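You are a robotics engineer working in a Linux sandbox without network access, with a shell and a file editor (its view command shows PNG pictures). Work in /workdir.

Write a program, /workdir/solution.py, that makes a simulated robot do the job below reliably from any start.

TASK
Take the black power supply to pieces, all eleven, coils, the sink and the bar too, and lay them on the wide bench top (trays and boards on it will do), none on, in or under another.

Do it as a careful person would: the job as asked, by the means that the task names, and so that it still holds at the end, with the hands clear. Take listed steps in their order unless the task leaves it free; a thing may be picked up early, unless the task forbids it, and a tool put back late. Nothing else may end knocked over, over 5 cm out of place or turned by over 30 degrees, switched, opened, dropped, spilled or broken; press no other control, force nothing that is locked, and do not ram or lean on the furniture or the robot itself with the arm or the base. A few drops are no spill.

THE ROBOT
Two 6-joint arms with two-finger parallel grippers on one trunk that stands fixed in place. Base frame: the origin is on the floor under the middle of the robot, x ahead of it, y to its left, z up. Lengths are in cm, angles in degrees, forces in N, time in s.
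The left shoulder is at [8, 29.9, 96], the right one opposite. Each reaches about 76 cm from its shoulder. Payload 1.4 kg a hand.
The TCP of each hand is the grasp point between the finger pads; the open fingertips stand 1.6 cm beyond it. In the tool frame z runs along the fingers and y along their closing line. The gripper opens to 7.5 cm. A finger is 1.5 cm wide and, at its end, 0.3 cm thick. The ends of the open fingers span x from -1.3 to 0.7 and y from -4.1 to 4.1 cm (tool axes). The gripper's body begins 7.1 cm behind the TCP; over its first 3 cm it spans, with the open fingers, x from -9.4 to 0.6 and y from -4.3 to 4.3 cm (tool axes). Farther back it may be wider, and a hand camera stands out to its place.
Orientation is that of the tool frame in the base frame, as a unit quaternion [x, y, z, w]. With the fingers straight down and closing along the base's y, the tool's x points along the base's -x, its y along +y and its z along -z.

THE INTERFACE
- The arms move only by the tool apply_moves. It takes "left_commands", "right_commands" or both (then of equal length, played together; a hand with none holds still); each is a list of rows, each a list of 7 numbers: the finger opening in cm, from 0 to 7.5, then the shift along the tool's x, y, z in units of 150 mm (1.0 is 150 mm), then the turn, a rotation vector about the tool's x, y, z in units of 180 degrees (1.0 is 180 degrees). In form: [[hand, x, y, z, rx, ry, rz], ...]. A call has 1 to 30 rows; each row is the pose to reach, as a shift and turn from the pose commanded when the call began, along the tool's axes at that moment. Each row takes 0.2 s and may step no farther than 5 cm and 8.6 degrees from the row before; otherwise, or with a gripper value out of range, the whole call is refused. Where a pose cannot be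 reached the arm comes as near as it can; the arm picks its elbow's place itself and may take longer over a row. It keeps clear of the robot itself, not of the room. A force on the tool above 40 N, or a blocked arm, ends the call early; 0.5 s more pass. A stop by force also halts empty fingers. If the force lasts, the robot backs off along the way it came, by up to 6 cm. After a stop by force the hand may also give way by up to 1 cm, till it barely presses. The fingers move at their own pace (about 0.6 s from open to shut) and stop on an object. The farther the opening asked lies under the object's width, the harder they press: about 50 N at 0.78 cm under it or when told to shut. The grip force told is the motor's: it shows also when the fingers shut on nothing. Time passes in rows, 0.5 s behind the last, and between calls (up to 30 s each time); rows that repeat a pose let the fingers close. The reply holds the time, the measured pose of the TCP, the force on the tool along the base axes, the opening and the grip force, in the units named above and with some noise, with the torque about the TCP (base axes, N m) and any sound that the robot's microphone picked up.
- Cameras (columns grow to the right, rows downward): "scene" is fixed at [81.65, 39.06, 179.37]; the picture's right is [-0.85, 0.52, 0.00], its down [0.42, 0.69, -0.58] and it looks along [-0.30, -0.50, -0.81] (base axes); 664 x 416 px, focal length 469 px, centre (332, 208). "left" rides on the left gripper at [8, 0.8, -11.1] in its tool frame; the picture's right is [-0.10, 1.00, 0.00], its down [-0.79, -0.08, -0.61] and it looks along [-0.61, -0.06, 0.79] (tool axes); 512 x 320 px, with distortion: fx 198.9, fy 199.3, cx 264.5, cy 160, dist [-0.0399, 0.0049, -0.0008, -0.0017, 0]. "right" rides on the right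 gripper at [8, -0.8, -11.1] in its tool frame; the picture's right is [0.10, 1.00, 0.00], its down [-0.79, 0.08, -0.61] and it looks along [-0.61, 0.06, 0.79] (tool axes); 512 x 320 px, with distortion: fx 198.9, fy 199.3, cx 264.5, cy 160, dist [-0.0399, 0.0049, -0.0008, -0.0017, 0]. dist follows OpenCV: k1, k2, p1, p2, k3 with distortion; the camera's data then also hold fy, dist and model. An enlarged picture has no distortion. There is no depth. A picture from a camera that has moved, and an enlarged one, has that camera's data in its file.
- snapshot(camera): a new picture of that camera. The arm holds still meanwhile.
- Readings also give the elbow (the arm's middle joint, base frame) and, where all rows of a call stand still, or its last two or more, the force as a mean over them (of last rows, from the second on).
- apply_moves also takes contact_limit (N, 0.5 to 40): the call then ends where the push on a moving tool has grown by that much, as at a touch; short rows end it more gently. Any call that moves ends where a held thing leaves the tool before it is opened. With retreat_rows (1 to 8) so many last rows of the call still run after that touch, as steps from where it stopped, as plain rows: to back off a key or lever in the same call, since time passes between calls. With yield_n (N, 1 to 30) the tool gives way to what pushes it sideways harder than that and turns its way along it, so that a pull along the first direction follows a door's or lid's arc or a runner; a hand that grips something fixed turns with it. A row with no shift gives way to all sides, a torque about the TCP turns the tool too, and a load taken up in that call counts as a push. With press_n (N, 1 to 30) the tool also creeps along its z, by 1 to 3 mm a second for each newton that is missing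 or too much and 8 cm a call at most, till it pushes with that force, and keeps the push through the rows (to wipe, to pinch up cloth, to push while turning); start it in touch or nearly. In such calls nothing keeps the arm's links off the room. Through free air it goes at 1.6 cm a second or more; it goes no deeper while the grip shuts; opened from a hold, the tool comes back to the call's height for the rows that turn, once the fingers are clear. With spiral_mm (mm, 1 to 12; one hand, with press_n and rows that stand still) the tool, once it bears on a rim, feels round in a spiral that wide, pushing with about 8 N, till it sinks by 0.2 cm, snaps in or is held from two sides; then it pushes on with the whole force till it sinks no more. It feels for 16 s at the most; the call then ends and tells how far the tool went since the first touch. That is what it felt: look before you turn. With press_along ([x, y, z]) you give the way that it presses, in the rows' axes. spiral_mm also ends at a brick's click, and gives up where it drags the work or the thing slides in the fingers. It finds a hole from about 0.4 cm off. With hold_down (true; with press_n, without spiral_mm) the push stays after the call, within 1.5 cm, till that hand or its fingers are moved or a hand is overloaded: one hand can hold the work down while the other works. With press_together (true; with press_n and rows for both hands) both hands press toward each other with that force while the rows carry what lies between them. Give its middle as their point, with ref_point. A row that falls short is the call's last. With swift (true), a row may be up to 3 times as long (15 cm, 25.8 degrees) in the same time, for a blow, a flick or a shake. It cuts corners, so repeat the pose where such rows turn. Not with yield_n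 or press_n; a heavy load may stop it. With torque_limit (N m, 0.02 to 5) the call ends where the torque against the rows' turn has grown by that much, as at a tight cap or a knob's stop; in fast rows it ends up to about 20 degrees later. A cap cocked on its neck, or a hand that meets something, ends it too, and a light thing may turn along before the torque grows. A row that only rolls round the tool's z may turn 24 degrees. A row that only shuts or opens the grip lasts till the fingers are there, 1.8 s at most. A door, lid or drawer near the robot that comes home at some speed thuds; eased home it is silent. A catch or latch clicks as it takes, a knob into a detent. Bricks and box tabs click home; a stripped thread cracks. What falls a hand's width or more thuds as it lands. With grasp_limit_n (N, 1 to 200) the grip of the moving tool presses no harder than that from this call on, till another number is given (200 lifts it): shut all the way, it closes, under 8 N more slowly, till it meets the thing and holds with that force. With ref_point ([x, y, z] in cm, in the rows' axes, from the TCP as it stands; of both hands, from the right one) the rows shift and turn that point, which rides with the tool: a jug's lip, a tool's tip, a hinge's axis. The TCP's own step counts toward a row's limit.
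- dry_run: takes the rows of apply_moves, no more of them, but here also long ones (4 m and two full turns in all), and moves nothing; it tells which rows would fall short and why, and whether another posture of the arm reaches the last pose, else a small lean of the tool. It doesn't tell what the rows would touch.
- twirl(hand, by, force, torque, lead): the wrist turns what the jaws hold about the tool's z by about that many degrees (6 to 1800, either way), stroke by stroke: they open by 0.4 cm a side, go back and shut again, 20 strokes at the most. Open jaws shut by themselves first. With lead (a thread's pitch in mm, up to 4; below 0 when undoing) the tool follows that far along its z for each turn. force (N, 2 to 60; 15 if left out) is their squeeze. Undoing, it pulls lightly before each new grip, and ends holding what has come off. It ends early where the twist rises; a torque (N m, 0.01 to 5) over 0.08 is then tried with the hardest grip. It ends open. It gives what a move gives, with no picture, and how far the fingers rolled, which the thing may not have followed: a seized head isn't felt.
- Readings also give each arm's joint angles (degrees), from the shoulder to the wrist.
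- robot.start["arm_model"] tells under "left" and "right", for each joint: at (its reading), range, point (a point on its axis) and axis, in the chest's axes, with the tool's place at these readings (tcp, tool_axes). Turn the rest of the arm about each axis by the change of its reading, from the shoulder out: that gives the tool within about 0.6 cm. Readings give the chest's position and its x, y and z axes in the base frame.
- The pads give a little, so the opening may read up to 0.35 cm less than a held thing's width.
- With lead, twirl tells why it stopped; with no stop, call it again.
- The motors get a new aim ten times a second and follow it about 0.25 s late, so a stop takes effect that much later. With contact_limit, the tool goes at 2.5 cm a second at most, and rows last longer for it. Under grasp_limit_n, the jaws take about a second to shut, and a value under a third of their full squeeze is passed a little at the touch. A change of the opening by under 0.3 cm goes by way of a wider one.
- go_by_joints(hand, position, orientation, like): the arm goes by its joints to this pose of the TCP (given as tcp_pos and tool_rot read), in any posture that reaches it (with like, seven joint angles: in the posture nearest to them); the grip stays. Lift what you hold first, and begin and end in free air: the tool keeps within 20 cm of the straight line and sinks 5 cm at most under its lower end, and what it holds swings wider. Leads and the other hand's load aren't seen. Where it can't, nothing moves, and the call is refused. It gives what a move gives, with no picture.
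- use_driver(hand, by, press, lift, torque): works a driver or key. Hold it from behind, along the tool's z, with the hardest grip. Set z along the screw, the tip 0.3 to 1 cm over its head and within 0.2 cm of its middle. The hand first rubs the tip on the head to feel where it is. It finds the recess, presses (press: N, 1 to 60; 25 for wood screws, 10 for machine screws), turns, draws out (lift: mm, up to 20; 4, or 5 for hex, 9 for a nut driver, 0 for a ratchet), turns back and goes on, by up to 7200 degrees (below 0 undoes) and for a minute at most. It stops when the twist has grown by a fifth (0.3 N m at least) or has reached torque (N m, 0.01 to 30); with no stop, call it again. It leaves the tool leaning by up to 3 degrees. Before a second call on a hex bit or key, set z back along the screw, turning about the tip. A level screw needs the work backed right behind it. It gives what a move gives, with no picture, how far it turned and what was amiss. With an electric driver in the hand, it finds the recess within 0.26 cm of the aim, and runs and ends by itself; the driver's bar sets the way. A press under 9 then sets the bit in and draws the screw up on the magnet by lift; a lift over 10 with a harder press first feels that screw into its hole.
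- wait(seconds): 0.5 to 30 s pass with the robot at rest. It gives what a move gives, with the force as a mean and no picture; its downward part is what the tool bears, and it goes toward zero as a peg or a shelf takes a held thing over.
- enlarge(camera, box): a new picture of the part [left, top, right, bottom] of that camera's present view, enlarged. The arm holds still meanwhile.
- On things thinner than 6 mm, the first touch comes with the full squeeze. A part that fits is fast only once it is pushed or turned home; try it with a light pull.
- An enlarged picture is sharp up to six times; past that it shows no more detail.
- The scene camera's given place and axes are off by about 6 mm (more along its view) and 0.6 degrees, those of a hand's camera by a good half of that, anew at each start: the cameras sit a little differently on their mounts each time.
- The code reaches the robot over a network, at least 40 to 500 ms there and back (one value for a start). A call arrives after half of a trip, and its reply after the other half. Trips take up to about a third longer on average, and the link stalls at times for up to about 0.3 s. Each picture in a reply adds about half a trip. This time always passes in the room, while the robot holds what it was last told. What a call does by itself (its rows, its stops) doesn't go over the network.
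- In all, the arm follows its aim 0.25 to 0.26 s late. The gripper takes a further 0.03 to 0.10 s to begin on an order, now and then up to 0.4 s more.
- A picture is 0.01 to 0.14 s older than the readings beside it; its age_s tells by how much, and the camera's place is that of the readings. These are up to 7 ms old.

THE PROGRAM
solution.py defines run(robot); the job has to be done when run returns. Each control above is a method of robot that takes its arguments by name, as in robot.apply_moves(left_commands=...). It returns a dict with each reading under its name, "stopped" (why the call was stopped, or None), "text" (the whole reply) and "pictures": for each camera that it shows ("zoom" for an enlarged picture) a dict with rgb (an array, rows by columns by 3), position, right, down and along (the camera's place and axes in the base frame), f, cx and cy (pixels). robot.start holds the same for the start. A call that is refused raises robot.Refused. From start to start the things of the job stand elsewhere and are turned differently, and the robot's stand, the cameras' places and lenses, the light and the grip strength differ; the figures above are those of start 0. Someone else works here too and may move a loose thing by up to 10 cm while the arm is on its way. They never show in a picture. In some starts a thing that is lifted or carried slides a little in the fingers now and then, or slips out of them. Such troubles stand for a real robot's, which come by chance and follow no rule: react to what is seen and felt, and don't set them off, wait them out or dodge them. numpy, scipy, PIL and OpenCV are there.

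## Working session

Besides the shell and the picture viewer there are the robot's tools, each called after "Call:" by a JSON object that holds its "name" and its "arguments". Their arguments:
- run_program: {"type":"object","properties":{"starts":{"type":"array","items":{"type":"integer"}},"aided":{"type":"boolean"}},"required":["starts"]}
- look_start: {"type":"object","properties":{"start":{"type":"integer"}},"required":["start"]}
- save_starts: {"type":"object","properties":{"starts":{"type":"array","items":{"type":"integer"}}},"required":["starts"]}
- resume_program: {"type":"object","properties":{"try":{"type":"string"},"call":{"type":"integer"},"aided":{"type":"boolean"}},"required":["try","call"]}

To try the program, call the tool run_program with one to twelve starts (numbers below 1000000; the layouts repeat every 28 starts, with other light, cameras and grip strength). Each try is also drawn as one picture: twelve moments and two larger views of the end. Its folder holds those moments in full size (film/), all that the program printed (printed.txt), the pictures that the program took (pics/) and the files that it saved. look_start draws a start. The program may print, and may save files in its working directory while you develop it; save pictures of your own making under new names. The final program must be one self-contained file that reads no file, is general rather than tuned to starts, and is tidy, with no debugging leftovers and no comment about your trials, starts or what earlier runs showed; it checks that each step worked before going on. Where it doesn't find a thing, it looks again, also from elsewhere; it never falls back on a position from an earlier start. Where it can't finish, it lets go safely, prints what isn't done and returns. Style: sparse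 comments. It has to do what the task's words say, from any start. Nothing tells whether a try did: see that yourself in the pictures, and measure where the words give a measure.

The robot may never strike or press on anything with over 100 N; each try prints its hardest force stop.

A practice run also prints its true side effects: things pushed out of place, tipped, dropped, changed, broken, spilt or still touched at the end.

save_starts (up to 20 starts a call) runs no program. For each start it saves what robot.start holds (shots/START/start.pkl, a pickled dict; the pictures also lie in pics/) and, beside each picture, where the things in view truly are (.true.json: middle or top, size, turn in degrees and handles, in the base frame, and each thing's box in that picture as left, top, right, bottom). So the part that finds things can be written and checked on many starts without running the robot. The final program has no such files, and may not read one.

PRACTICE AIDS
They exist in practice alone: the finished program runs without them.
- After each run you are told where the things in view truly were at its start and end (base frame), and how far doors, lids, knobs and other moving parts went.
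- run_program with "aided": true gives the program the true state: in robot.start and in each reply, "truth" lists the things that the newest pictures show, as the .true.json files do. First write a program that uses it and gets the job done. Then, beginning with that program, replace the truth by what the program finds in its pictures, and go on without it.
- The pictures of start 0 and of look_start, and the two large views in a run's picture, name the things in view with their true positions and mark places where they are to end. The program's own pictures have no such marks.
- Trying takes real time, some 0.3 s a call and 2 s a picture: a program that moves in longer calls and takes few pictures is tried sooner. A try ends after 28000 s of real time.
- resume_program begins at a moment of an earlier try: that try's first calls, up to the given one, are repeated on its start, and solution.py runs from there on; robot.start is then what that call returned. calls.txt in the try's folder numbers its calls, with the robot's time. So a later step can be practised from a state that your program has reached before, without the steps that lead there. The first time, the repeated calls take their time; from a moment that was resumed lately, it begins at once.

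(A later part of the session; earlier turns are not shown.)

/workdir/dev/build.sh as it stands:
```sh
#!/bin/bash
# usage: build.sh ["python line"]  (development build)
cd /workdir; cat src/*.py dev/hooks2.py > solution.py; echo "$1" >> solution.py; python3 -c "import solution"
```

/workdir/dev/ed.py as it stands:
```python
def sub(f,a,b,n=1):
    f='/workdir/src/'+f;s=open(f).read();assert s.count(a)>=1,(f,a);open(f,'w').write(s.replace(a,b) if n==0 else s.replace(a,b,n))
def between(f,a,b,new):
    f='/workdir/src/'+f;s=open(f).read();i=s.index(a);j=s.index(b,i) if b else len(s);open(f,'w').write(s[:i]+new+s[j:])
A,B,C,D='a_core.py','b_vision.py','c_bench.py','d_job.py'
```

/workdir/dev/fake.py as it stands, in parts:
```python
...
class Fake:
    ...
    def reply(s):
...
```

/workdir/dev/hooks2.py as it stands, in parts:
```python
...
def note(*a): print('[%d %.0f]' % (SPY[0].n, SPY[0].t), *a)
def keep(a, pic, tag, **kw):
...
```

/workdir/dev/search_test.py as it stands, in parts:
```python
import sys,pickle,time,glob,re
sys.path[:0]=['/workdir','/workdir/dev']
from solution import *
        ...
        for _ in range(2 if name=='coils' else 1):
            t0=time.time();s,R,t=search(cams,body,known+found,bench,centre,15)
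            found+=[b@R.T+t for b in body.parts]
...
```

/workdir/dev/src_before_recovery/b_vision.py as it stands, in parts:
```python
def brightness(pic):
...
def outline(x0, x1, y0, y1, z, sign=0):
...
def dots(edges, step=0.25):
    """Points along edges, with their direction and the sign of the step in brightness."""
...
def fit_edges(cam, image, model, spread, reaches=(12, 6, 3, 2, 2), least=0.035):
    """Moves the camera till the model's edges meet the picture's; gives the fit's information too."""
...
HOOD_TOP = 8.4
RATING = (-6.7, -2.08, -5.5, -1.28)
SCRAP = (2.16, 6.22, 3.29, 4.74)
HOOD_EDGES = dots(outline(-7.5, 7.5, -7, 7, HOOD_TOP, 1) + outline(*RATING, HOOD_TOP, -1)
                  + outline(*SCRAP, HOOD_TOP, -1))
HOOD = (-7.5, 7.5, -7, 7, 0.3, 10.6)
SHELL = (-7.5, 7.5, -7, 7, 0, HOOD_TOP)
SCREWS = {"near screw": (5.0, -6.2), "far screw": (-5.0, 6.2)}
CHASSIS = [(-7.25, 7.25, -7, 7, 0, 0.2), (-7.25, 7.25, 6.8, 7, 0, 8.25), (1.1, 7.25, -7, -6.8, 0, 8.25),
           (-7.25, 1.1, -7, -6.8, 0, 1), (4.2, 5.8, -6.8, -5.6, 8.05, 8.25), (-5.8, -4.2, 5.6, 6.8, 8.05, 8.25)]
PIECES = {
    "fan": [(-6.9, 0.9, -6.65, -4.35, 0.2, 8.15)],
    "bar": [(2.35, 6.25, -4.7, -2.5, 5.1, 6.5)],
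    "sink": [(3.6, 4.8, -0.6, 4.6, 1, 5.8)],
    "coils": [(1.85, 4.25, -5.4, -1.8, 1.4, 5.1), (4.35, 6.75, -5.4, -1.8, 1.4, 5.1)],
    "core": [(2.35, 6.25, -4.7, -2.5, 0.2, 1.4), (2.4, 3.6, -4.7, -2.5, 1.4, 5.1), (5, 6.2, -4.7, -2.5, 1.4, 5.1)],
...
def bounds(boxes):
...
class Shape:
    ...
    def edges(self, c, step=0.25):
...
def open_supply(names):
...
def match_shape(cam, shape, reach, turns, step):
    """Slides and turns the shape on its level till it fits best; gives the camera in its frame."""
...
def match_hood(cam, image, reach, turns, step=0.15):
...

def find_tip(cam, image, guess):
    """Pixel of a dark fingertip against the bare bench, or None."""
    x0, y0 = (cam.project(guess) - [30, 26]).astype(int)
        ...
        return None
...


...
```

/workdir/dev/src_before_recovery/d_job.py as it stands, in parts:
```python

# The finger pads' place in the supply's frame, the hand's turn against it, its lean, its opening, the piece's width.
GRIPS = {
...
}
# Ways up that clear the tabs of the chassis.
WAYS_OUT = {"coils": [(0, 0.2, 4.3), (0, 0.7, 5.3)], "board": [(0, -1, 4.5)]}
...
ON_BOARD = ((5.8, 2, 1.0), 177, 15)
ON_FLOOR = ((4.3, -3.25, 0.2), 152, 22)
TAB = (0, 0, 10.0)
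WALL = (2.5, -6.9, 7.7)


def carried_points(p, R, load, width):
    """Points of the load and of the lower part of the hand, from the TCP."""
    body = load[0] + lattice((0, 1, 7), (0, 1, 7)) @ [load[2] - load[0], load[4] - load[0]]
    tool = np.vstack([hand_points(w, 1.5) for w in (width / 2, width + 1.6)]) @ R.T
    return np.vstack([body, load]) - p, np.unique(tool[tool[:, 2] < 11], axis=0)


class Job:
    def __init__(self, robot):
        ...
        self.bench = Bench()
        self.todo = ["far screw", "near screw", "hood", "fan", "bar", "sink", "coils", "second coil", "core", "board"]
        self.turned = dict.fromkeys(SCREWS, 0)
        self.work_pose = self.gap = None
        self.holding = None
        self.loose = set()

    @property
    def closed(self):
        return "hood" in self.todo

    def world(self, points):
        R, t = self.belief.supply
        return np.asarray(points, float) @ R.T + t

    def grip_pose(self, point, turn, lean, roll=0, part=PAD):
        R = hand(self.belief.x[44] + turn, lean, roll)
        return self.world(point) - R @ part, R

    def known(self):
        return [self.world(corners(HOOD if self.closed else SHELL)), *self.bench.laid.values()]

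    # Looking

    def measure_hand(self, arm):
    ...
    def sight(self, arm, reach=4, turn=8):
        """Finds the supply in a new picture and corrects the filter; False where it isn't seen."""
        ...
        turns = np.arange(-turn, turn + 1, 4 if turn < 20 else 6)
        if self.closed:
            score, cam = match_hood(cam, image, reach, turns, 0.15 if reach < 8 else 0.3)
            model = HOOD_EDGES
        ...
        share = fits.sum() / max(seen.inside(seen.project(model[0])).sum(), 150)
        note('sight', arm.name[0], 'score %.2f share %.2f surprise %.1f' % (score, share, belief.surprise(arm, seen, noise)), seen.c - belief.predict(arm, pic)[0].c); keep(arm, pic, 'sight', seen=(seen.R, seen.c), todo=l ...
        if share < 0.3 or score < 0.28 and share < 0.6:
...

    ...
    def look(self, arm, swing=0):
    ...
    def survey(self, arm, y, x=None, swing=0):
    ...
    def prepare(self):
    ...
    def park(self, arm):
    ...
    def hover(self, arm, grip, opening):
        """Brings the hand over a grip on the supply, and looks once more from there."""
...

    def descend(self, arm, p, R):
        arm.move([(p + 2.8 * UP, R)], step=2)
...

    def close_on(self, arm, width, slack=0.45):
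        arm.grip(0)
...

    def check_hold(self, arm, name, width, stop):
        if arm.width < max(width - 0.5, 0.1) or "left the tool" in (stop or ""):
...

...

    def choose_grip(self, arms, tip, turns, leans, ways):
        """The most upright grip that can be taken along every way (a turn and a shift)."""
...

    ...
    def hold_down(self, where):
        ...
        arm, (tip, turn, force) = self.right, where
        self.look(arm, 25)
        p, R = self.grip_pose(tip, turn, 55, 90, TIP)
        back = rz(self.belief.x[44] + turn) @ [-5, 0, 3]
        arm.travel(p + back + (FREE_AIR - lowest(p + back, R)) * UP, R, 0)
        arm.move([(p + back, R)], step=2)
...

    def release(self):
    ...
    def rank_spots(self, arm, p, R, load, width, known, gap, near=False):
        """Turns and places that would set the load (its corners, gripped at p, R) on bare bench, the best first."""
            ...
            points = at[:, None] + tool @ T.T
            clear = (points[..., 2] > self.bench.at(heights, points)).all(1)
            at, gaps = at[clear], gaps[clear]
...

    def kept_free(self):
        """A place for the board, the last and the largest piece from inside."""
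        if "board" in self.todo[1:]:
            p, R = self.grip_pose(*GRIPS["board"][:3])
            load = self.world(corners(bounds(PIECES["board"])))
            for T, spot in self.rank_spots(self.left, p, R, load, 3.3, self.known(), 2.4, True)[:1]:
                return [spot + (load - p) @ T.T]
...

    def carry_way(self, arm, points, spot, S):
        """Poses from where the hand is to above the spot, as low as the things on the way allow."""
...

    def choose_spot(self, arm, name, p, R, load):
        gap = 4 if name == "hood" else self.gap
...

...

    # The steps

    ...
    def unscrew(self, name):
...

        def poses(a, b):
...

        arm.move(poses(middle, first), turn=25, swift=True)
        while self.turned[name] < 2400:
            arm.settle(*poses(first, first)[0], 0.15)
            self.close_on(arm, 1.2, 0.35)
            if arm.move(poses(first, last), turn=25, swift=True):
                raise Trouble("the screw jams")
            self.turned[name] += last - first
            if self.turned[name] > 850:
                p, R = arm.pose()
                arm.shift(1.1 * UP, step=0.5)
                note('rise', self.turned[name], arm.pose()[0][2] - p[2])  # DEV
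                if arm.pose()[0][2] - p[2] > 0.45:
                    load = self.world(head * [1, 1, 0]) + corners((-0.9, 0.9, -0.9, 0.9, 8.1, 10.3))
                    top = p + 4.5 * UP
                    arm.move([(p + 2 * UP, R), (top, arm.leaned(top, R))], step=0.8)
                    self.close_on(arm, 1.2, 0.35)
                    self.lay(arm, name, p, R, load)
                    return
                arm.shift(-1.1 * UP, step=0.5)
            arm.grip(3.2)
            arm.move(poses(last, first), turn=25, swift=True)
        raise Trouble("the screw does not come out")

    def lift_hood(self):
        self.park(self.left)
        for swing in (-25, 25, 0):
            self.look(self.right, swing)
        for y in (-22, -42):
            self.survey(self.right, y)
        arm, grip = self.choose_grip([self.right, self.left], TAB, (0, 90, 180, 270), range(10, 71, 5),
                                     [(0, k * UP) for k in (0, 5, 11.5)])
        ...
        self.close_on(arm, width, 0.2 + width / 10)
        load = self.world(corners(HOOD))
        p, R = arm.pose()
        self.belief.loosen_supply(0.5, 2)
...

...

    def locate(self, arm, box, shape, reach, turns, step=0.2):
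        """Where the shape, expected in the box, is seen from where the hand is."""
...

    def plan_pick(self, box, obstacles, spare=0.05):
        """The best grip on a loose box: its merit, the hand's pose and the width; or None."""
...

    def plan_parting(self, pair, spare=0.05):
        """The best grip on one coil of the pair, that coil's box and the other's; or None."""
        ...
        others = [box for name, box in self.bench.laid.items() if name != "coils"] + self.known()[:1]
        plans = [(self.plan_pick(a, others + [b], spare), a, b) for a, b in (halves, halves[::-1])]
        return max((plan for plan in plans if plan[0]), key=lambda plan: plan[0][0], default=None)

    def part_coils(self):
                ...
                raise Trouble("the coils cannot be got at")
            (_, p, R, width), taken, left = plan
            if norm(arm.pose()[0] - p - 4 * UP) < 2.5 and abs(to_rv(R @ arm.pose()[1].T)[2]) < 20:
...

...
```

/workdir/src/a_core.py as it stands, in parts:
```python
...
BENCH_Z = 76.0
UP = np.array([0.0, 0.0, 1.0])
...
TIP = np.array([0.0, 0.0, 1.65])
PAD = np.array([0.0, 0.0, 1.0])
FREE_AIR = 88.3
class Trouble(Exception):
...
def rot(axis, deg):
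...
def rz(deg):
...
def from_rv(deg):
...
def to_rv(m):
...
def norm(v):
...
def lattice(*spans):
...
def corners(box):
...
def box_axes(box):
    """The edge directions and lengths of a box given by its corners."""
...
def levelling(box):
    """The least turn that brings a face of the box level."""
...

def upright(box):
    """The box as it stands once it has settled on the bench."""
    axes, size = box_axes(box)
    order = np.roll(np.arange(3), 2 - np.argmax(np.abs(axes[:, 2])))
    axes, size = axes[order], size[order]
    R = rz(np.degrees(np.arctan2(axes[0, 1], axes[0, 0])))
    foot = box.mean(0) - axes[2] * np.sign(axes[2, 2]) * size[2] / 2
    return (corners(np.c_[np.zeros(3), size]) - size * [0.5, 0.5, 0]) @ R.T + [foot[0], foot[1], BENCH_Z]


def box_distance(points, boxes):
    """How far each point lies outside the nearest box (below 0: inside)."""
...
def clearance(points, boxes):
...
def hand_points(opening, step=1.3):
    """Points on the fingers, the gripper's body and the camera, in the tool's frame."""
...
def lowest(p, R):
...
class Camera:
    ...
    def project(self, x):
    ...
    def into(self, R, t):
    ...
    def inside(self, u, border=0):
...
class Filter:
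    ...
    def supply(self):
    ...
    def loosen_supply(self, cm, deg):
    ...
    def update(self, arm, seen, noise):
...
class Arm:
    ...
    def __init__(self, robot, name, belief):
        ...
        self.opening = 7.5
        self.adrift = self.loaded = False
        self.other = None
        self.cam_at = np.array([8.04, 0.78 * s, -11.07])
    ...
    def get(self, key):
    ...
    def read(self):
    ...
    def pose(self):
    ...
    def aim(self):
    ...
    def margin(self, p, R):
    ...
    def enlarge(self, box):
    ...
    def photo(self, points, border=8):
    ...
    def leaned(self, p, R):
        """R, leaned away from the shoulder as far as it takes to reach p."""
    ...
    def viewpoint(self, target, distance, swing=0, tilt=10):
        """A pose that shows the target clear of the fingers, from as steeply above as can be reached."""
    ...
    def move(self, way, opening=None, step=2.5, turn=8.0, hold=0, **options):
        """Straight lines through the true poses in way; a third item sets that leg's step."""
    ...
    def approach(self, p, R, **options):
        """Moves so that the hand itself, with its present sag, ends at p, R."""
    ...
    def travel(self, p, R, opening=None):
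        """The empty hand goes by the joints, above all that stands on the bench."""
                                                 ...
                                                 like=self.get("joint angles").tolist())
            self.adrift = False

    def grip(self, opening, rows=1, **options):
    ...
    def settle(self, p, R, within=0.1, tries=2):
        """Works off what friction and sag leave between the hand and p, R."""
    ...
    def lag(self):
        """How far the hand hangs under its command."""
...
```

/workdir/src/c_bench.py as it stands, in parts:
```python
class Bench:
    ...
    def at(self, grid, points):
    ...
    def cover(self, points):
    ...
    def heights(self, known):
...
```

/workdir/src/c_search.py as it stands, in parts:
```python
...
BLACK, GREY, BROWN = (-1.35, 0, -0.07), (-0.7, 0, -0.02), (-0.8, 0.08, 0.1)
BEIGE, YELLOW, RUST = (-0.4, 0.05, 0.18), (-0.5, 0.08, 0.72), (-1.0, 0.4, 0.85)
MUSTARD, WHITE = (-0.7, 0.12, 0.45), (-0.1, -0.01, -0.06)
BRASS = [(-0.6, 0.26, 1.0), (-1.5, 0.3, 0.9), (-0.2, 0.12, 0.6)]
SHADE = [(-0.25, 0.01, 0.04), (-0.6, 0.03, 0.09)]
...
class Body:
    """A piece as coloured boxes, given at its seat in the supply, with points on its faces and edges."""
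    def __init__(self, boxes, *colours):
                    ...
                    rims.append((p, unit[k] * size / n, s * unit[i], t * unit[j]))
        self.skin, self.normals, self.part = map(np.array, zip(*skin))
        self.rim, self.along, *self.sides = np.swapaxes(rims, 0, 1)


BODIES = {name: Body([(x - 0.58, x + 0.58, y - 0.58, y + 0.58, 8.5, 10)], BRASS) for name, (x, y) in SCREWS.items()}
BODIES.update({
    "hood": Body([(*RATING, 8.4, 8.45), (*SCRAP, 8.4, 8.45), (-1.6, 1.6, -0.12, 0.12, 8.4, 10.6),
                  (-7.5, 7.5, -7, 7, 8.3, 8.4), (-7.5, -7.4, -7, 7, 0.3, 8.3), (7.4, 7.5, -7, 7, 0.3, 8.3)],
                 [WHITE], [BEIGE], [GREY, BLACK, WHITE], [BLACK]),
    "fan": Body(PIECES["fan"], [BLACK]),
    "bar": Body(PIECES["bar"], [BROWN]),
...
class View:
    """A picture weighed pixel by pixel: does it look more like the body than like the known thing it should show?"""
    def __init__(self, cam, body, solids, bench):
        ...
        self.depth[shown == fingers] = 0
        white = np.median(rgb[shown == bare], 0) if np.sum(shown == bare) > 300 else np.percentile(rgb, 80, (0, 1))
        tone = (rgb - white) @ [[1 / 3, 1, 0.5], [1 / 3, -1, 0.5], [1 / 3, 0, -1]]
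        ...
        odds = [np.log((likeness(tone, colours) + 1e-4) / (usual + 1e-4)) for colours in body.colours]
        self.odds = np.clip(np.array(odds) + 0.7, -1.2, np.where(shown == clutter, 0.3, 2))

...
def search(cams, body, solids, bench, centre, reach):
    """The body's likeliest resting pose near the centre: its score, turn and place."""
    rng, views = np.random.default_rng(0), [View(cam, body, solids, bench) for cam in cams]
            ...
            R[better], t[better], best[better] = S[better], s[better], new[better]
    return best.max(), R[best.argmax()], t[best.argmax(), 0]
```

View /workdir/viz/a.png

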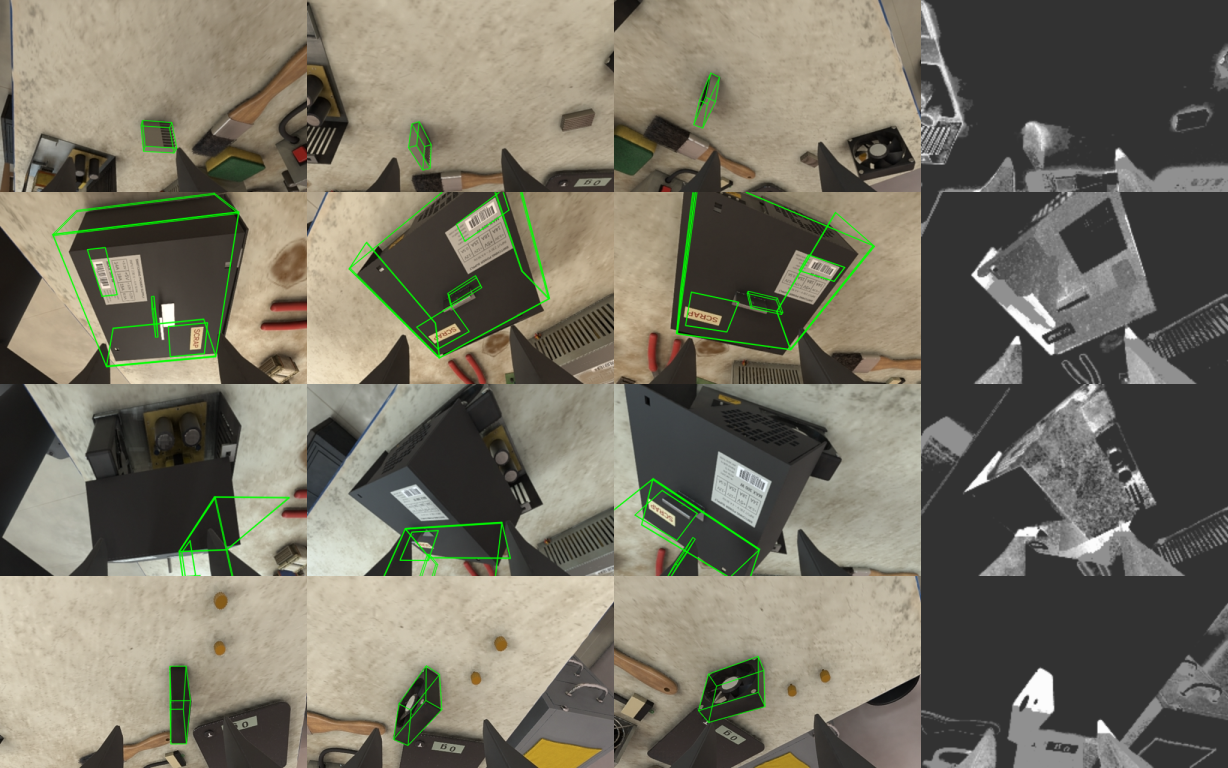

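```bash
cd /workdir; python3 - <<'EOF'
import sys;sys.path.insert(0,'/workdir/dev')
from ed import *
E='c_search.py'
sub(E,"clutter, 0.3, 2)","clutter, 0, 2)")
between(E,'''    "hood": Body([''','''    "fan": Body''','''    "hood": Body([(-7.5, 7.5, -7, 7, 8.3, 8.4), (-7.5, -7.4, -7, 7, 0.3, 8.3), (7.4, 7.5, -7, 7, 0.3, 8.3),
                  (-1.6, 1.6, -0.12, 0.12, 8.4, 10.6)], [BLACK]),
''')
sub(E,"MUSTARD, WHITE = (-0.7, 0.12, 0.45), (-0.1, -0.01, -0.06)\nBRASS = [","MUSTARD, BRASS = (-0.7, 0.12, 0.45), [")
between(B,"HOOD_EDGES = ","HOOD = (",'''LABELS = outline(*RATING, HOOD_TOP, -1) + outline(*SCRAP, HOOD_TOP, -1)
LABEL_EDGES, HOOD_EDGES = dots(LABELS), dots(LABELS + outline(-7.5, 7.5, -7, 7, HOOD_TOP, 1))
''')
sub(B,"def find_tip(",'''def fit_hood(cam, image, spread):
    cam = fit_edges(cam, image, LABEL_EDGES, spread, (12, 8, 5, 3))[0]
    return fit_edges(cam, image, HOOD_EDGES, spread, (6, 3, 2, 2))


def find_tip(''')
open('/workdir/src/'+E,'a').write('''

def search_hood(cams, centre):
    """The hood's pose by its labels, however it is tilted: the share of its edges that fit, its turn and place."""
    found = []
    for cam, tilt in itertools.product(cams, lattice((-28, 28, 3), (-28, 28, 3), (0, 0, 1))):
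        image, T = brightness(cam.pic), from_rv(tilt)
        top = np.r_[centre[:2], BENCH_Z + HOOD_TOP + 3 * tilt.any()]
        seen = match_hood(cam.into(T, top - HOOD_TOP * T[:, 2]), image, 14, range(0, 360, 10), 0.4)[1]
        seen, fits, _ = fit_hood(seen, image, np.diag([8, 8, 8, 20, 20, 20]) ** 2)
        R = cam.R.T @ seen.R
        found.append((fits.mean(), R, cam.c + R @ (BODIES["hood"].seat - seen.c)))
    return max(found, key=lambda f: f[0])
''')
s=open('/workdir/dev/search_test.py').read()
s=s.replace("s,R,t=search(cams,body,known+found,bench,centre,15)","s,R,t=search(cams,body,known+found,bench,centre,15) if name!='hood' else search_hood(cams,centre)")
open('/workdir/dev/search_test.py','w').write(s)
EOF
dev/build.sh ""; python3 dev/search_test.py 021_start11 021_start12 021_start18:stray2 021_start2 021_start17 021_start20 021_start26
```

```text
021_start11 hood score 0.68 [42.35  1.96 81.45] tilt 0 4.9s | truth [(array([42.6 ,  2.63, 81.4 ]), -102.0, 0)]
      second best -0.08 [41.77  2.55 95.7 ]
021_start12 hood score 0.32 [45.43 -4.14 81.44] tilt 30 5.1s | truth [(array([43.4 , -1.62, 84.5 ]), -96.0, 34)]
      second best -0.19 [57.9   5.45 95.2 ]
021_start18:stray2 sink score 0.67 [64.38 30.2  78.54] tilt 91 7.8s | truth [(array([65.35, 29.47, 78.6 ]), -75.0, 90)]
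      second best 0.28 [76.09 30.72 76.96]
021_start2 fan score 0.86 [39.62  5.14 79.87] tilt 91 7.7s | truth [(array([39.36,  5.02, 80.  ]), -91.0, 52)]
      second best 0.32 [45.23 -4.61 85.79]
021_start17 coils score 1.05 [45.33  9.78 78.35] tilt 75 6.8s | truth [(array([45.24,  9.68, 78.6 ]), -126.0, 76), (array([52.04, -0.52, 79.1 ]), -106.0, 157)]
021_start17 coils score 0.83 [52.14 -0.7  78.68] tilt 23 6.4s | truth [(array([45.24,  9.68, 78.6 ]), -126.0, 76), (array([52.04, -0.52, 79.1 ]), -106.0, 157)]
      second best -0.22 [56.37 -3.3  89.91]
021_start20 core score 0.85 [44.3   7.1  78.44] tilt 85 8.4s | truth [(array([45.01,  6.33, 77.9 ]), -141.0, 87)]
      second best -0.22 [54.34 -1.67 90.91]
021_start26 coils score 1.06 [43.02 -2.9  79.35] tilt 164 7.1s | truth [(array([45.94, -1.04, 78.8 ]), -104.0, 180), (array([42.94, -2.74, 80.1 ]), -124.0, 105)]
021_start26 coils score 0.89 [46.04 -1.04 78.77] tilt 2 7.5s | truth [(array([45.94, -1.04, 78.8 ]), -104.0, 180), (array([42.94, -2.74, 80.1 ]), -124.0, 105)]
      second best -0.26 [ 43.24 -11.74  91.  ]
```

View /workdir/viz/a.png

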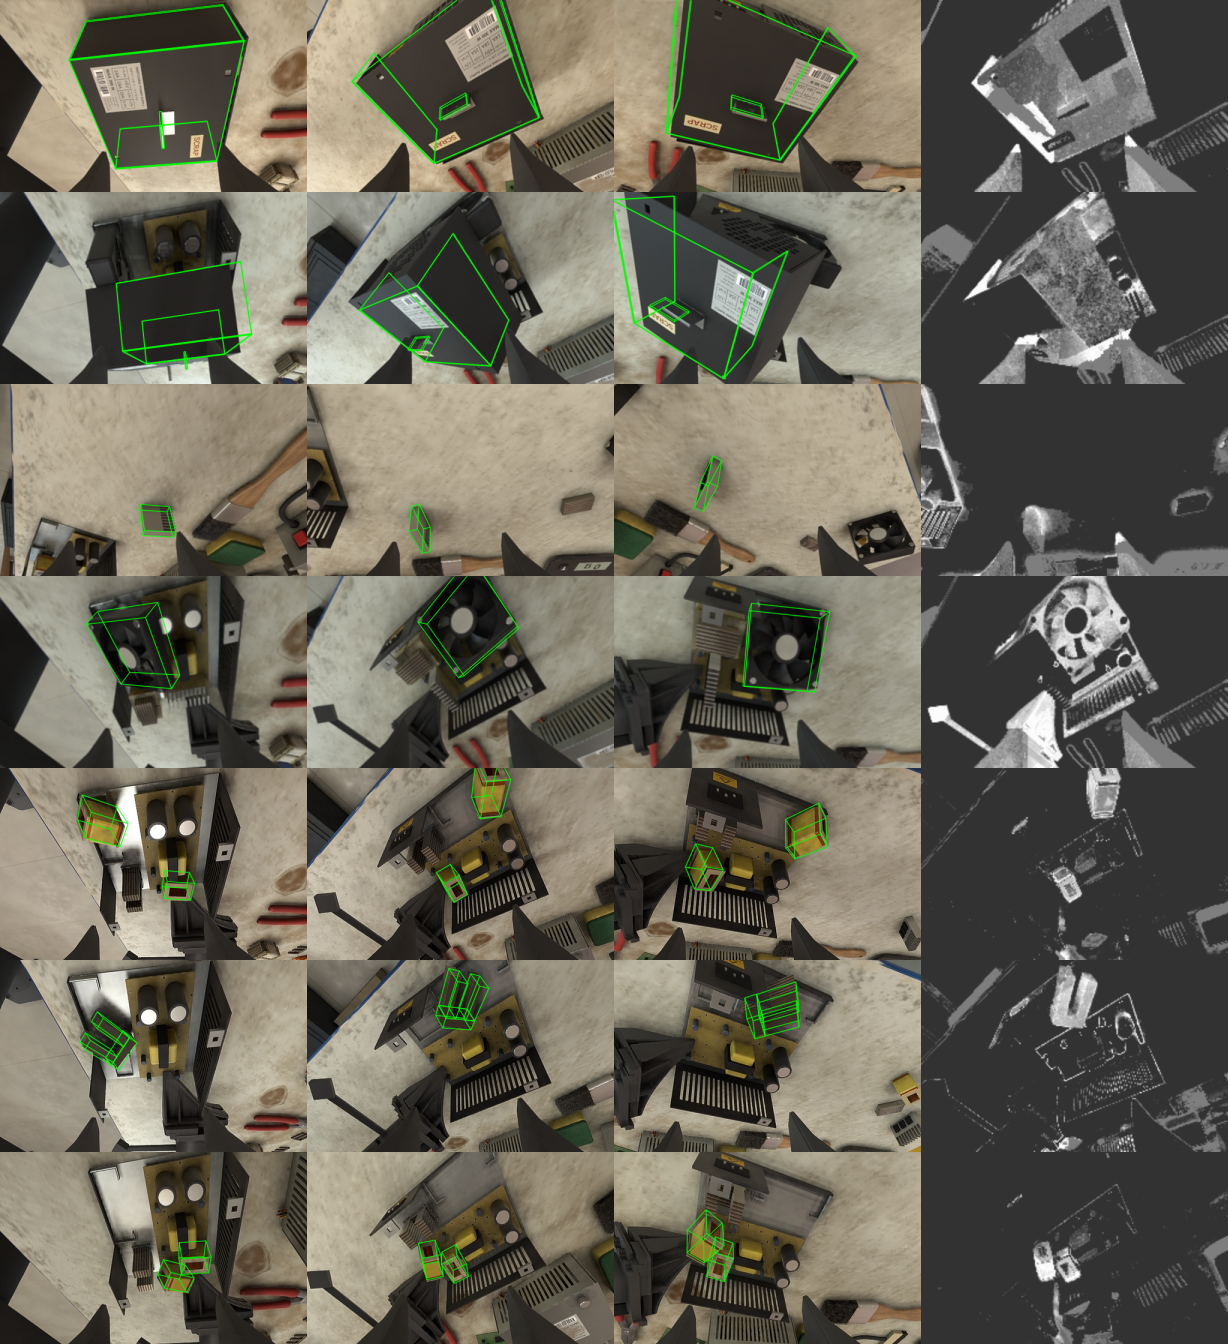

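```bash
cd /workdir; python3 - <<'EOF'
import sys;sys.path.insert(0,'/workdir/dev')
from ed import *
E='c_search.py'
between(E,"    found = []\n    for cam, tilt",None,'''    rng, top, found = np.random.default_rng(0), HOOD_TOP * UP, []
    for cam, tilt in itertools.product(cams, lattice((-28, 28, 3), (-28, 28, 3), (0, 0, 1))):
        image, T = brightness(cam.pic), from_rv(tilt)
        start = cam.into(T, np.r_[centre[:2], BENCH_Z + 3 * tilt.any()] + top - T @ top)
        best = match_hood(start, image, 14, range(0, 360, 10), 0.4)
        for _ in range(120):
            T = from_rv(rng.normal(0, (5, 5, 2)))
            new = match_hood(best[1].into(T, top - T @ top + rng.normal(0, 0.8) * UP), image, 1.5, [0], 0.2)
            best = max(best, new, key=lambda match: match[0])
        seen, fits, _ = fit_hood(best[1], image, np.diag([4, 4, 4, 10, 10, 10]) ** 2)
        R = cam.R.T @ seen.R
        found.append((fits.mean(), R, cam.c + R @ (BODIES["hood"].seat - seen.c)))
    return max(found, key=lambda f: f[0])
''')
EOF
dev/build.sh ""; python3 dev/search_test.py 021_start11 021_start12
```

```text
021_start11 hood score 0.68 [42.35  1.96 81.45] tilt 0 15.7s | truth [(array([42.6 ,  2.63, 81.4 ]), -102.0, 0)]
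      second best -0.13 [41.18  2.   95.73]
021_start12 hood score 0.58 [43.47 -1.8  84.62] tilt 34 16.0s | truth [(array([43.4 , -1.62, 84.5 ]), -96.0, 34)]
      second best -0.19 [57.69 -7.69 98.45]
```

```bash
cd /workdir; python3 - <<'EOF'
import sys;sys.path.insert(0,'/workdir/dev')
from ed import *
E='c_search.py'
between(A,"def upright(box):","def box_distance",'''def upright(box):
    """The box as it stands once it has settled on the bench."""
    turn = levelling(box)
    level = (box - box.mean(0)) @ turn.T
    foot = box.mean(0) - level[:, 2].max() * turn[2]
    return level + [foot[0], foot[1], BENCH_Z + level[:, 2].max()]


''')
sub(A,"        self.adrift = self.loaded = False\n        self.other = None","        self.adrift = False\n        self.load = self.other = None")
sub(E,"white = np.median(rgb[shown == bare], 0) if np.sum(shown == bare) > 300 else np.percentile(rgb, 80, (0, 1))",
      "white = np.percentile(rgb[shown == bare if np.sum(shown == bare) > 300 else shown > fingers], 65, 0)")
sub(E,'''        self.skin, self.normals, self.part = map(np.array, zip(*skin))
        self.rim, self.along, *self.sides = np.swapaxes(rims, 0, 1)
''','''        self.skin, self.normals, self.part = map(np.array, zip(*skin))
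        self.rim, self.along, *self.sides = np.swapaxes(rims, 0, 1)

    def parts_in(self, box):
        return [part @ box_axes(box)[0] + box.mean(0) for part in self.parts]
''')
sub(E,'''near the centre: its score, turn and place."""''','''near the centre: its score and its box."""''')
sub(E,"    return best.max(), R[best.argmax()], t[best.argmax(), 0]","    return best.max(), body.hull @ R[best.argmax()].T + t[best.argmax(), 0]")
sub(E,'''"""The hood's pose by its labels, however it is tilted: the share of its edges that fit, its turn and place."""''','''"""Finds the hood by its labels, however it is tilted: a score and its box."""''')
between(E,"        R = cam.R.T @ seen.R\n        found.append((fits","    return max(found",'''        found.append((fits.mean(), (corners(HOOD) - seen.c) @ seen.R.T @ cam.R + cam.c))
''')

between(D,"# The finger pads' place","# Ways up",'''STEPS = ["far screw", "near screw", "hood", "fan", "bar", "sink", "coils", "second coil", "core", "board"]
# The finger pads' place in the supply's frame, the hand's turn against it, its leans, its opening, the piece's width.
GRIPS = {
    "fan": ((-3.1, -5.5, 6.3), 0, (15, 20), 4.2, 2.4),
    "bar": ((4.3, -3.6, 6.2), 90, (20, 24), 5.2, 3.8),
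    "sink": ((4.2, 2.0, 4.8), 90, (20, 24, 28, 32, 36), 2.5, 1.15),
    "coils": ((4.3, -3.5, 3.8), 90, (20, 24), 6.0, 4.7),
    "core": ((4.3, -3.6, 3.8), 90, (20, 24), 5.2, 3.7),
    "board": ((0, 2.0, 3.1), 90, (22, 26, 30), 4.8, 3.3),
}
''')
sub(D,"WALL = (2.5, -6.9, 7.7)\n","WALL = (2.5, -6.9, 7.7)\nCARRY_Z = BENCH_Z + 10.8\nFOUND = 0.45\n")
sub(D,'''    body = load[0] + lattice((0, 1, 7), (0, 1, 7)) @ [load[2] - load[0], load[4] - load[0]]
''','''    axes, size = box_axes(load)
    body = load[0] + lattice(*[(0, s, 2 if abs(a[2]) > 0.7 else 7) for a, s in zip(axes, size)]) @ axes
''')
sub(D,"return np.vstack([body, load]) - p, np.unique","return body - p, np.unique")
between(D,'''        self.todo = ["far''',"    def world(",'''        self.turned = dict.fromkeys(SCREWS, 0)
        self.work_pose = self.gap = self.holding = None
        self.loose, self.missing = set(), []
        self.astray = {}

    @property
    def todo(self):
        return [name for name in STEPS if name not in self.bench.laid and name not in self.missing]

    @property
    def seated(self):
        names = [name for name in self.todo if name not in self.astray]
        return [name for name in names if name != "second coil" or "coils" in names]

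    @property
    def closed(self):
        return "hood" in self.todo

''')
sub(D,'''    # Looking
''','''    def seat(self, name):
        return self.world(BODIES[name].hull + BODIES[name].seat)

    def solids(self):
        parts = [part for name in self.seated for part in BODIES[name].parts_in(self.seat(name))]
        return [*(self.world(corners(b)) for b in CHASSIS), *parts, *self.bench.laid.values()]

    # Looking
''')
between(D,"        if self.closed:\n            score, cam = match_hood","        note('sight'",'''        spread = np.diag([1.5, 1.5, 1.5, 4, 4, 4]) ** 2
        if self.closed:
            score, matched = match_hood(cam, image, reach, turns, 0.15 if reach < 8 else 0.3)
            model, tries = HOOD_EDGES, [fit_hood(c, image, spread) for c in (matched, cam)]
        else:
            shape = open_supply([name for name in PIECES if name in self.seated])
            score, matched = match_shape(cam, shape, reach, turns, 0.4 if reach < 8 else 0.7)
            model = shape.edges(matched.c)
            tries = [fit_edges(c, image, model, spread, (10, 6, 3, 2, 2)) for c in (matched, cam)]
        seen, fits, info = max(tries, key=lambda fit: fit[1].sum())
        noise = np.linalg.inv(info + 1e-3 * np.eye(6))
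        share = fits.sum() / max(seen.inside(seen.project(model[0])).sum(), 150)
''')
between(D,"    def descend(","    def close_on",'''    def descend(self, arm, p, R, up=UP):
        arm.move([(p + 3 * up, R)], step=2)
        arm.settle(p + 3 * up, R)
        arm.approach(p, R, step=1, hold=1, contact_limit=15)
        if norm(arm.pose()[0] - p) > 1.1 or arm.settle(p, R) > 0.5:
            note('short by', self.belief.supply[0].T @ (arm.pose()[0] - p), to_rv(arm.pose()[1] @ R.T), arm.get('ft_force'), arm.get('joint angles'), arm.other.get('joint angles')); keep(arm, arm.enlarge([0, 0, 512, 320]), 'short')  # DEV
            raise Trouble("something is in the hand's way")

''')
between(D,"    def check_hold(","    def choose_grip",'''    def check_hold(self, arm, width, stop):
        if arm.width < max(width - 0.5, 0.1) or "left the tool" in (stop or ""):
            raise Trouble("it slipped")

    def let_go(self, arm):
        arm.grip(arm.width + 1.6)
        arm.load = None
        arm.rise()

''')
sub(D,'''        self.look(arm, 25)
        p, R = self.grip_pose(tip, turn, 55, 90, TIP)
''','''        self.look(arm, 25)
        turn = max((turn, turn - 7, turn - 14), key=lambda a: min(arm.margin(*self.grip_pose(tip, a, 55, 90, TIP)), 8))
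        p, R = self.grip_pose(tip, turn, 55, 90, TIP)
''')
sub(D,"clear = (points[..., 2] > self.bench.at(heights, points)).all(1)","clear = (points[..., 2] > np.maximum(self.bench.at(heights, points), BENCH_Z)).all(1)")
sub(D,'''            p, R = self.grip_pose(*GRIPS["board"][:3])
            load = self.world(corners(bounds(PIECES["board"])))
''','''            tip, turn, leans, _, width = GRIPS["board"]
            (p, R), load = self.grip_pose(tip, turn, leans[0]), self.seat("board")
''')
sub(D,"self.rank_spots(self.left, p, R, load, 3.3, self.known(), 2.4, True)","self.rank_spots(self.left, p, R, load, width, self.known(), 2.4, True)")
between(D,"    def choose_spot(","    # The steps",'''    def choose_spot(self, arm, p, R, load):
        gap = 4 if arm.load == "hood" else self.gap
        pair = arm.load == "coils" and not self.astray
        kept = self.kept_free() if arm is self.left and arm.load != "board" else []
        for turn, spared in ((levelling(load), kept), (levelling(load), []), (np.eye(3), [])):
            S, box = turn @ R, p + (load - p) @ turn.T
            points = np.vstack(carried_points(p, S, box, arm.width)) @ S
            spots = self.rank_spots(arm, p, S, box, arm.width, self.known() + spared, gap, arm.load == "board")
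            for T, spot in spots[:600:6]:
                way = self.carry_way(arm, points, spot, T @ S)
                if min(arm.margin(*pose) for pose in way) > 0 and (
                        not pair or self.plan_parting(upright(spot + (box - p) @ T.T), 0.4)):
                    return way, spot, T @ S
        raise Trouble("there is no room on the bench")

    def lift(self, arm, p, R, load, way, step=0.9):
        """Takes the load along these shifts and on up, above the supply's walls."""
        width, top = arm.width, p + way[-1] * [1, 1, 0] + (CARRY_Z - load[:, 2].min()) * UP
        way = [(p + by, R) for by in way if arm.aim()[0][2] < p[2] + by[2] < top[2]]
        self.check_hold(arm, width, arm.move(way + [(top, arm.leaned(top, R))], step=step))

    def lay(self, arm, p, R, load):
        """Carries what was gripped at p, R to a free spot and sets it down; gives its box there."""
        name, width = arm.load, arm.width
        for attempt in range(3):
            height = arm.aim()[0][2]
            way, spot, S = self.choose_spot(arm, p, R, load)
            note('lay', name, spot, 'turn', to_rv(S @ R.T))  # DEV
            sag = np.clip(arm.lag(), 0, 3) * UP
            way = [(q + sag, T) for q, T in way + [(spot + 2.5 * UP, S)]]
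            self.check_hold(arm, width, arm.move(way, step=2.5))
            self.check_hold(arm, width, arm.approach(spot - 0.3 * UP, S, step=0.6, hold=1))
            there, S = arm.pose()
            box = there + (load - p) @ R @ S.T
            note('down', there - spot, arm.get('ft_force'), arm.width)  # DEV
            if there[2] - spot[2] < 2.2 + attempt:
                self.astray.pop(name, None)
                self.bench.laid[name] = upright(box)
                self.let_go(arm)
                return
            self.bench.laid[f"in the way of the {name} {attempt}"] = box
            top = there + (height - there[2]) * UP
            arm.move([(there + 3 * UP, S), (top, arm.leaned(top, S))], step=1.5)
        raise Trouble("it cannot be set down")

    def register(self, arm, name, box, solids, reach):
        """How well the piece shows about this box from where the hand is, and the shift that fits best."""
        view = View(arm.photo(box, 35), BODIES[name], solids, self.bench)
        shifts = lattice((-reach, reach, 21), (-reach, reach, 21), (0, 0, 1))
        scores = view.score(np.tile(box_axes(box)[0].T, (len(shifts), 1, 1)), box.mean(0) + shifts)
        best = np.argmax(scores - 0.1 * norm(shifts))
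        note('register', name, '%.2f' % scores[best], shifts[best]); keep(arm, view.cam.pic, 'register', boxes=BODIES[name].parts_in(box + shifts[best]))  # DEV
        return scores[best], shifts[best]

    def confirm(self, arm, name):
        """Checks that the piece lies where it was put; if not, it counts as astray."""
        box = self.bench.laid[name]
        arm.travel(*arm.viewpoint(box.mean(0), 22 + BODIES[name].size.max()), 7.5)
        del self.bench.laid[name]
        self.astray[name] = box.mean(0)
        score, shift = self.register(arm, name, box, self.solids(), 1.5)
        if score > FOUND:
            self.bench.laid[name] = box + shift / 2
            del self.astray[name]

''')
between(D,"        arm.move(poses(middle, first)","    def lift_hood",'''        arm.move(poses(middle, first), turn=25, swift=True)
        give = 0.05
        while self.turned[name] < 2400:
            arm.settle(*poses(first, first)[0], 0.15)
            self.close_on(arm, 1.2, 0.35)
            if arm.move(poses(first, last), turn=25, swift=True):
                raise Trouble("the screw jams")
            self.turned[name] += last - first
            if self.turned[name] > SCREW_HOLDS:
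                (p, R), aim = arm.pose(), arm.aim()
                arm.shift(1.1 * UP, step=0.5)
                rise = arm.pose()[0][2] - p[2]
                note('rise', self.turned[name], rise)  # DEV
                if rise > give + 0.27:
                    arm.shift(0.9 * UP, step=0.5)
                    note('rise more', arm.pose()[0][2] - p[2] - rise)  # DEV
                    if arm.pose()[0][2] - p[2] > rise + 0.4:
                        break
                give = min(give, rise)
                arm.move([aim], step=0.5)
            arm.grip(3.2)
            arm.move(poses(last, first), turn=25, swift=True)
        else:
            raise Trouble("the screw does not come out")
        arm.load, load = name, self.world(head * [1, 1, 0] + corners((-0.9, 0.9, -0.9, 0.9, 8.1, 10.3)))
        self.lift(arm, p, R, load - 1.5 * UP, [2.5 * UP])
        self.lay(arm, p, R, load)
        self.confirm(arm, name)

''')
sub(D,"FOUND = 0.45\n","SCREW_HOLDS = 850\nFOUND = 0.45\n")
between(D,"        load = self.world(corners(HOOD))\n        p, R = arm.pose()","    def locate(",'''        arm.load, load, (p, R) = "hood", self.seat("hood"), arm.pose()
        self.belief.loosen_supply(0.5, 2)
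        for height in (2, 4.5, 7.5, 10, 10.4):
            stop = arm.approach(p + height * UP, R, step=0.7, hold=1)
            note('hood up', arm.pose()[0] - p, to_rv(arm.pose()[1] @ R.T), arm.get('ft_force'), arm.width)  # DEV
            self.check_hold(arm, width, stop)
        if arm.pose()[0][2] < p[2] + 9:
            raise Trouble("the hood does not come off")
        self.lay(arm, p, R, load)
        self.confirm(arm, "hood")
        self.park(arm)

    def pull(self, arm, name):
        start, slack, width = arm.pose(), arm.lag(), arm.width
        for rise in (2.8, 1.2, 1.2, 1.2, 1.2, 1.2):
            stop = arm.shift(rise * UP, step=0.3, hold=1)
            note('pull', arm.lag() - slack, arm.pose()[0][2] - start[0][2], arm.get('ft_force'), arm.width)  # DEV
            risen = arm.pose()[0][2] > start[0][2] + 1.2
            if "pop" in arm.reply["text"] or risen and arm.lag() - slack < 1.2 and arm.width > width - 0.5:
                self.loose.add(name)
            if name in self.loose:
                arm.load = name
            if stop and "right hand" in stop:
                self.holding = "near"
            self.check_hold(arm, width, stop)
            if risen and name in self.loose:
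                return
        arm.move([start], step=0.5)
        raise Trouble("it does not come loose")

    def take_out(self, name):
        arm, (tip, turn, leans, opening, width) = self.left, GRIPS[name]
        self.hold_down(ON_FLOOR if name == "board" else ON_BOARD)
        self.survey(arm, self.work_pose[1] + 28)
        self.look(arm, 20)
        _, grip = self.choose_grip([arm], tip, [turn], leans, [(0, 0 * UP), (0, 3 * UP)])
        p, R = self.hover(arm, grip, opening)
        self.descend(arm, p, R)
        self.close_on(arm, width)
        p, R = arm.pose()
        load = self.world(corners(bounds(PIECES[name])))
        self.pull(arm, name)
        self.belief.loosen_supply(0.3, 1)
        if name == "board":
            self.release()
        self.lift(arm, p, R, load, WAYS_OUT.get(name, [(0, 0, 0)]) @ self.belief.supply[0].T)
        self.lay(arm, p, R, load)
        if name != "coils":
            self.confirm(arm, name)

''')
between(D,"    def plan_pick(","    def plan_parting",'''    def plan_pick(self, arm, hull, parts, obstacles, spare=0.05):
        """The best grip on a loose thing: its merit, the hand's pose, the way out and the width; or None."""
        obstacles = [box for box in obstacles if box_distance(hull.mean(0), [box]) < 18]
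        clutter = self.bench.heights([box * [1, 1, 0] for box in self.known() + [hull]])
        leans, grips = np.arange(0, 61, 10), []
        for box, k in itertools.product([hull] + parts * (len(parts) > 1), range(3)):
            axes, size = box_axes(box)
            if size[k] > 6.9 or abs(axes[k, 2]) > 0.82:
                continue
            up = (UP - axes[k] * axes[k, 2]) / np.sqrt(1 - axes[k, 2] ** 2)
            outer = np.min(size / 2 / (np.abs(axes @ up) + 1e-6))
            shut, wide = (hand_points(w, 0.8) for w in (max(size[k] - 0.3, 0), min(size[k] + 1.4, 7.5)))
            path = np.vstack([np.outer((0, 0.8, 1.6, 2.4), up), 3 * up + np.outer((0, 1, 2), UP)])[:, None]
            for side, depth, aside in lattice((-1, 1, 2), (0.1, 1.5, 3), (-0.35, 0.35, 3)):
                ahead = np.cross(up, side * axes[k])
                pad = box.mean(0) + (outer - depth) * up + aside * ahead
                if depth > outer + 0.2 or box_distance(pad + np.outer((-0.5, 0.5), axes[k] * size[k]), parts).max() > 0.2:
                    continue
                Rs = np.c_[ahead, side * axes[k], -up] @ rot(1, -leans)
                ps = pad - Rs @ PAD
                margins = np.minimum(arm.margin(ps, Rs), arm.margin(ps + 3 * up, Rs))
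                for i in np.nonzero(margins > 5 * spare)[0][:4]:
                    points = ps[i] + wide @ Rs[i].T + path
                    room = min(clearance(points, obstacles + parts), clearance(ps[i] + shut @ Rs[i].T + path, obstacles))
                    if room > spare and (points[..., 2] > self.bench.at(clutter, points)).all():
                        merit = (10 * min(room, 0.6) + 0.2 * min(margins[i], 12) + depth - abs(leans[i] - 15) / 30
                                 - norm((pad - hull.mean(0))[:2]) - 2 * abs(axes[k, 2]))
                        grips.append((merit, ps[i], Rs[i], up, size[k]))
        return max(grips, key=lambda grip: grip[0], default=None)

''')
sub(D,"(self.plan_pick(a, others + [b], spare), a, b)","(self.plan_pick(self.left, a, [a], others + [b], spare), a, b)")
between(D,"            (_, p, R, width), taken, left = plan",None,'''            (_, p, R, _, width), taken, left = plan
            if norm(arm.pose()[0] - p - 4 * UP) < 2.5 and abs(to_rv(R @ arm.pose()[1].T)[2]) < 20:
                break
            top = p + (FREE_AIR - lowest(p, R)) * UP
            arm.travel(top, arm.leaned(top, R), width + 1.4)
            arm.move([(p + 4 * UP, arm.leaned(p + 4 * UP, R))])
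        self.descend(arm, p, R)
        self.close_on(arm, width)
        arm.load, self.bench.laid["coils"], (p, R) = "second coil", left, arm.pose()
        self.lift(arm, p, R, taken + 1.5 * UP, [3 * UP], 1.2)
        self.lay(arm, p, R, taken)
        self.confirm(arm, "second coil")
        self.confirm(arm, "coils")

    # Pieces that went astray

    def seek(self, arm, name, centre, reach, others):
        """Looks at the place from three sides: how sure it is that the piece is there, and its box."""
        body, cams = BODIES[name], []
        half = reach + body.size.max() / 3
        for swing, tilt in ((-65, 33), (0, 10), (50, 28)):
            arm.travel(*arm.viewpoint(centre, 21 + half, swing * arm.sign, tilt), 7.5)
            if name != "hood" and box_distance(centre, self.known()[:1]) < 6:
                self.sight(arm)
            cams.append(arm.photo(centre + corners((-half, half, -half, half, -2, 3))))
        score, box = search_hood(cams, centre) if name == "hood" else (0, None)
        if score < FOUND:
            score, box = search(cams, body, self.solids() + others, self.bench, centre, reach)
        note('seek', name, arm.name, centre, reach, '%.2f' % score, box.mean(0), box_axes(box)[0][:, 2]); [keep(arm, c.pic, 'seek', boxes=body.parts_in(box), args=(name, c.R, c.c, self.solids() + others, centre, reach)) for c in cams]  # DEV
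        return score, box

    def find(self, arm, name, others):
        """Seeks the piece from where it was last known back to the supply, then all round; its box or None."""
        last = np.r_[self.astray[name][:2], BENCH_Z + 3]
        home = self.world(3 * UP)
        line = np.linspace(last, home, int(norm(last - home) / 16 + 1.6))
        for centres in (line, last + 18 * rz(np.arange(0, 360, 60))[..., 0]):
            found = []
            for centre in centres:
                centre[0] = np.clip(centre[0], max(self.bench.edge + 5, 32), self.bench.edge + 28)
                if norm(centre[:2] - [6, 30 * arm.sign]) < 70 and all(score < 1 for score, _ in found):
                    found.append(self.seek(arm, name, centre, 13, others))
            for score, box in sorted(found, key=lambda f: -f[0])[:2]:
                if score > FOUND / 2:
                    score, box = self.seek(arm, name, box.mean(0), 4, others)
                    if score > FOUND:
                        return box
        return None

    def pick_up(self, arm, name, box, others):
        """Takes up the piece in this box and lays it down; False where it cannot be got at."""
        plan = self.plan_pick(arm, box, BODIES[name].parts_in(box), self.solids() + others)
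        if plan is None:
            return False
        _, p, R, up, width = plan
        note('pick', name, arm.name, '%.1f' % plan[0], p, 'up', up, 'along', R[:, 2], 'width', width)  # DEV
        top = p + 3 * up
        top = top + max(max(FREE_AIR, box[:, 2].max() + 2) - lowest(top, R), 0) * UP
        arm.travel(top, arm.leaned(top, R), 7.5)
        if name != "hood":
            _, shift = self.register(arm, name, box, self.solids() + others, 1)
            p, box = p + shift, box + shift
        arm.grip(width + (2.2 if name == "hood" else 1.4))
        self.descend(arm, p, R, up)
        self.close_on(arm, width, min(0.7, 0.15 + width / 3))
        arm.load, (p, R) = name, arm.pose()
        self.lift(arm, p, R, box - (name == "hood") * UP, [2 * up])
        self.bench.laid.update({"the other coil": others[0]} if others else {})
        try:
            self.lay(arm, p, R, box)
        finally:
            self.bench.laid.pop("the other coil", None)
        self.confirm(arm, name)
        return True

    def recover(self):
        """Finds what is astray, and moves a piece of it that does not lie apart on the bench."""
        side = np.mean(list(self.astray.values()), 0)[1] - self.work_pose[1]
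        seeker, boxes = self.left if side > -9 else self.right, {}
        self.park(seeker.other)
        for name in list(self.astray):
            box = self.find(seeker, name, list(boxes.values()))
            if box is None:
                self.missing.append(name)
                del self.astray[name]
            else:
                boxes[name], self.astray[name] = box, box.mean(0)
        seats = [self.seat(name) for name in boxes]
        if all(box_distance(box, seats).max() < 0.7 for box in boxes.values()):
            self.astray.clear()
            return
        for name, box in sorted(boxes.items(), key=lambda item: -item[1][:, 2].max()):
            others = [b for n, b in boxes.items() if n != name and n in self.astray]
            low = box[:, 2].min() < BENCH_Z + 0.8
            if low and self.bench.room(self.known() + others)[self.bench.cover(box)].min() > 0.7:
                self.bench.laid[name] = upright(box)
                del self.astray[name]
                continue
            first = self.right if name == "hood" else seeker
            for arm in (first, first.other):
                if self.plan_pick(arm, box, BODIES[name].parts_in(box), self.solids() + others):
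                    self.park(arm.other)
                    if arm is not seeker:
                        box = self.seek(arm, name, box.mean(0), 4, others)[1]
                    if self.pick_up(arm, name, box, others):
                        return self.park(arm)
            if box[:, 2].min() < BENCH_Z + 0.5 and np.trace(levelling(box)) > 2.985:
                self.bench.laid[name] = upright(box)
                del self.astray[name]
        self.park(seeker)
        if self.astray:
            raise Trouble("it cannot be got at")

    def step(self):
        name = self.todo[0]
        if self.work_pose is None:
            self.prepare()
        elif self.astray:
            self.release()
            self.recover()
        elif name in SCREWS:
            self.unscrew(name)
        elif name == "hood":
            self.lift_hood()
        elif name == "second coil":
            self.part_coils()
        else:
            self.take_out(name)

    def back_off(self):
        """Puts down what a hand still holds, notes what may be astray, and takes both hands clear."""
        name = self.todo[0] if self.todo else None
        if self.turned.get(name, 0) > SCREW_HOLDS:
            self.astray.setdefault(name, self.seat(name).mean(0))
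        if name == "second coil" and not self.left.load and name not in self.astray and "coils" in self.bench.laid:
            self.astray = dict.fromkeys(("coils", name), self.bench.laid.pop("coils").mean(0))
        for arm in (self.left, self.right):
            if arm is self.right and self.holding:
                self.release()
                continue
            if arm.load:
                pair = arm.load == "coils" and not self.astray
                self.astray.update(dict.fromkeys(("coils", "second coil") if pair else [arm.load], arm.pose()[0]))
            if arm.opening == 0 and arm.width > 0.1:
                arm.move([arm.pose()], step=0.6)
                if arm.load:
                    arm.shift(-min(lowest(*arm.pose()) - BENCH_Z, 14) * UP, step=0.5, contact_limit=6)
            arm.load = None
            if arm.opening == 0:
                arm.grip(arm.width + 1.4)
            self.park(arm)


def run(robot):
    job = Job(robot)
    setbacks = 0
    while job.todo and setbacks < 12:
        try:
            job.step()
        except (Trouble, robot.Refused) as trouble:
            setbacks += 1
            print(f"{(job.todo or ['end'])[0]}: {trouble}")
            try:
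                job.back_off()
            except (Trouble, robot.Refused):
                break
    try:
        job.back_off()
    except (Trouble, robot.Refused) as trouble:
        print("The hands could not be taken clear:", trouble)
    left = job.todo + [f"{name} (not found)" for name in job.missing]
    print("Not done: " + ", ".join(left) if left else "Done.")
''')
EOF
grep -n "loaded" src/*.py; cat dev/drops.py
```

```text
import sys;sys.path.insert(0,'/workdir/dev')
from lay import things
print('DROPS='+repr({tuple(things(s)['black supply hood'][0]['centre'][:2]):d for s,d in eval(sys.argv[1]).items()}))
```

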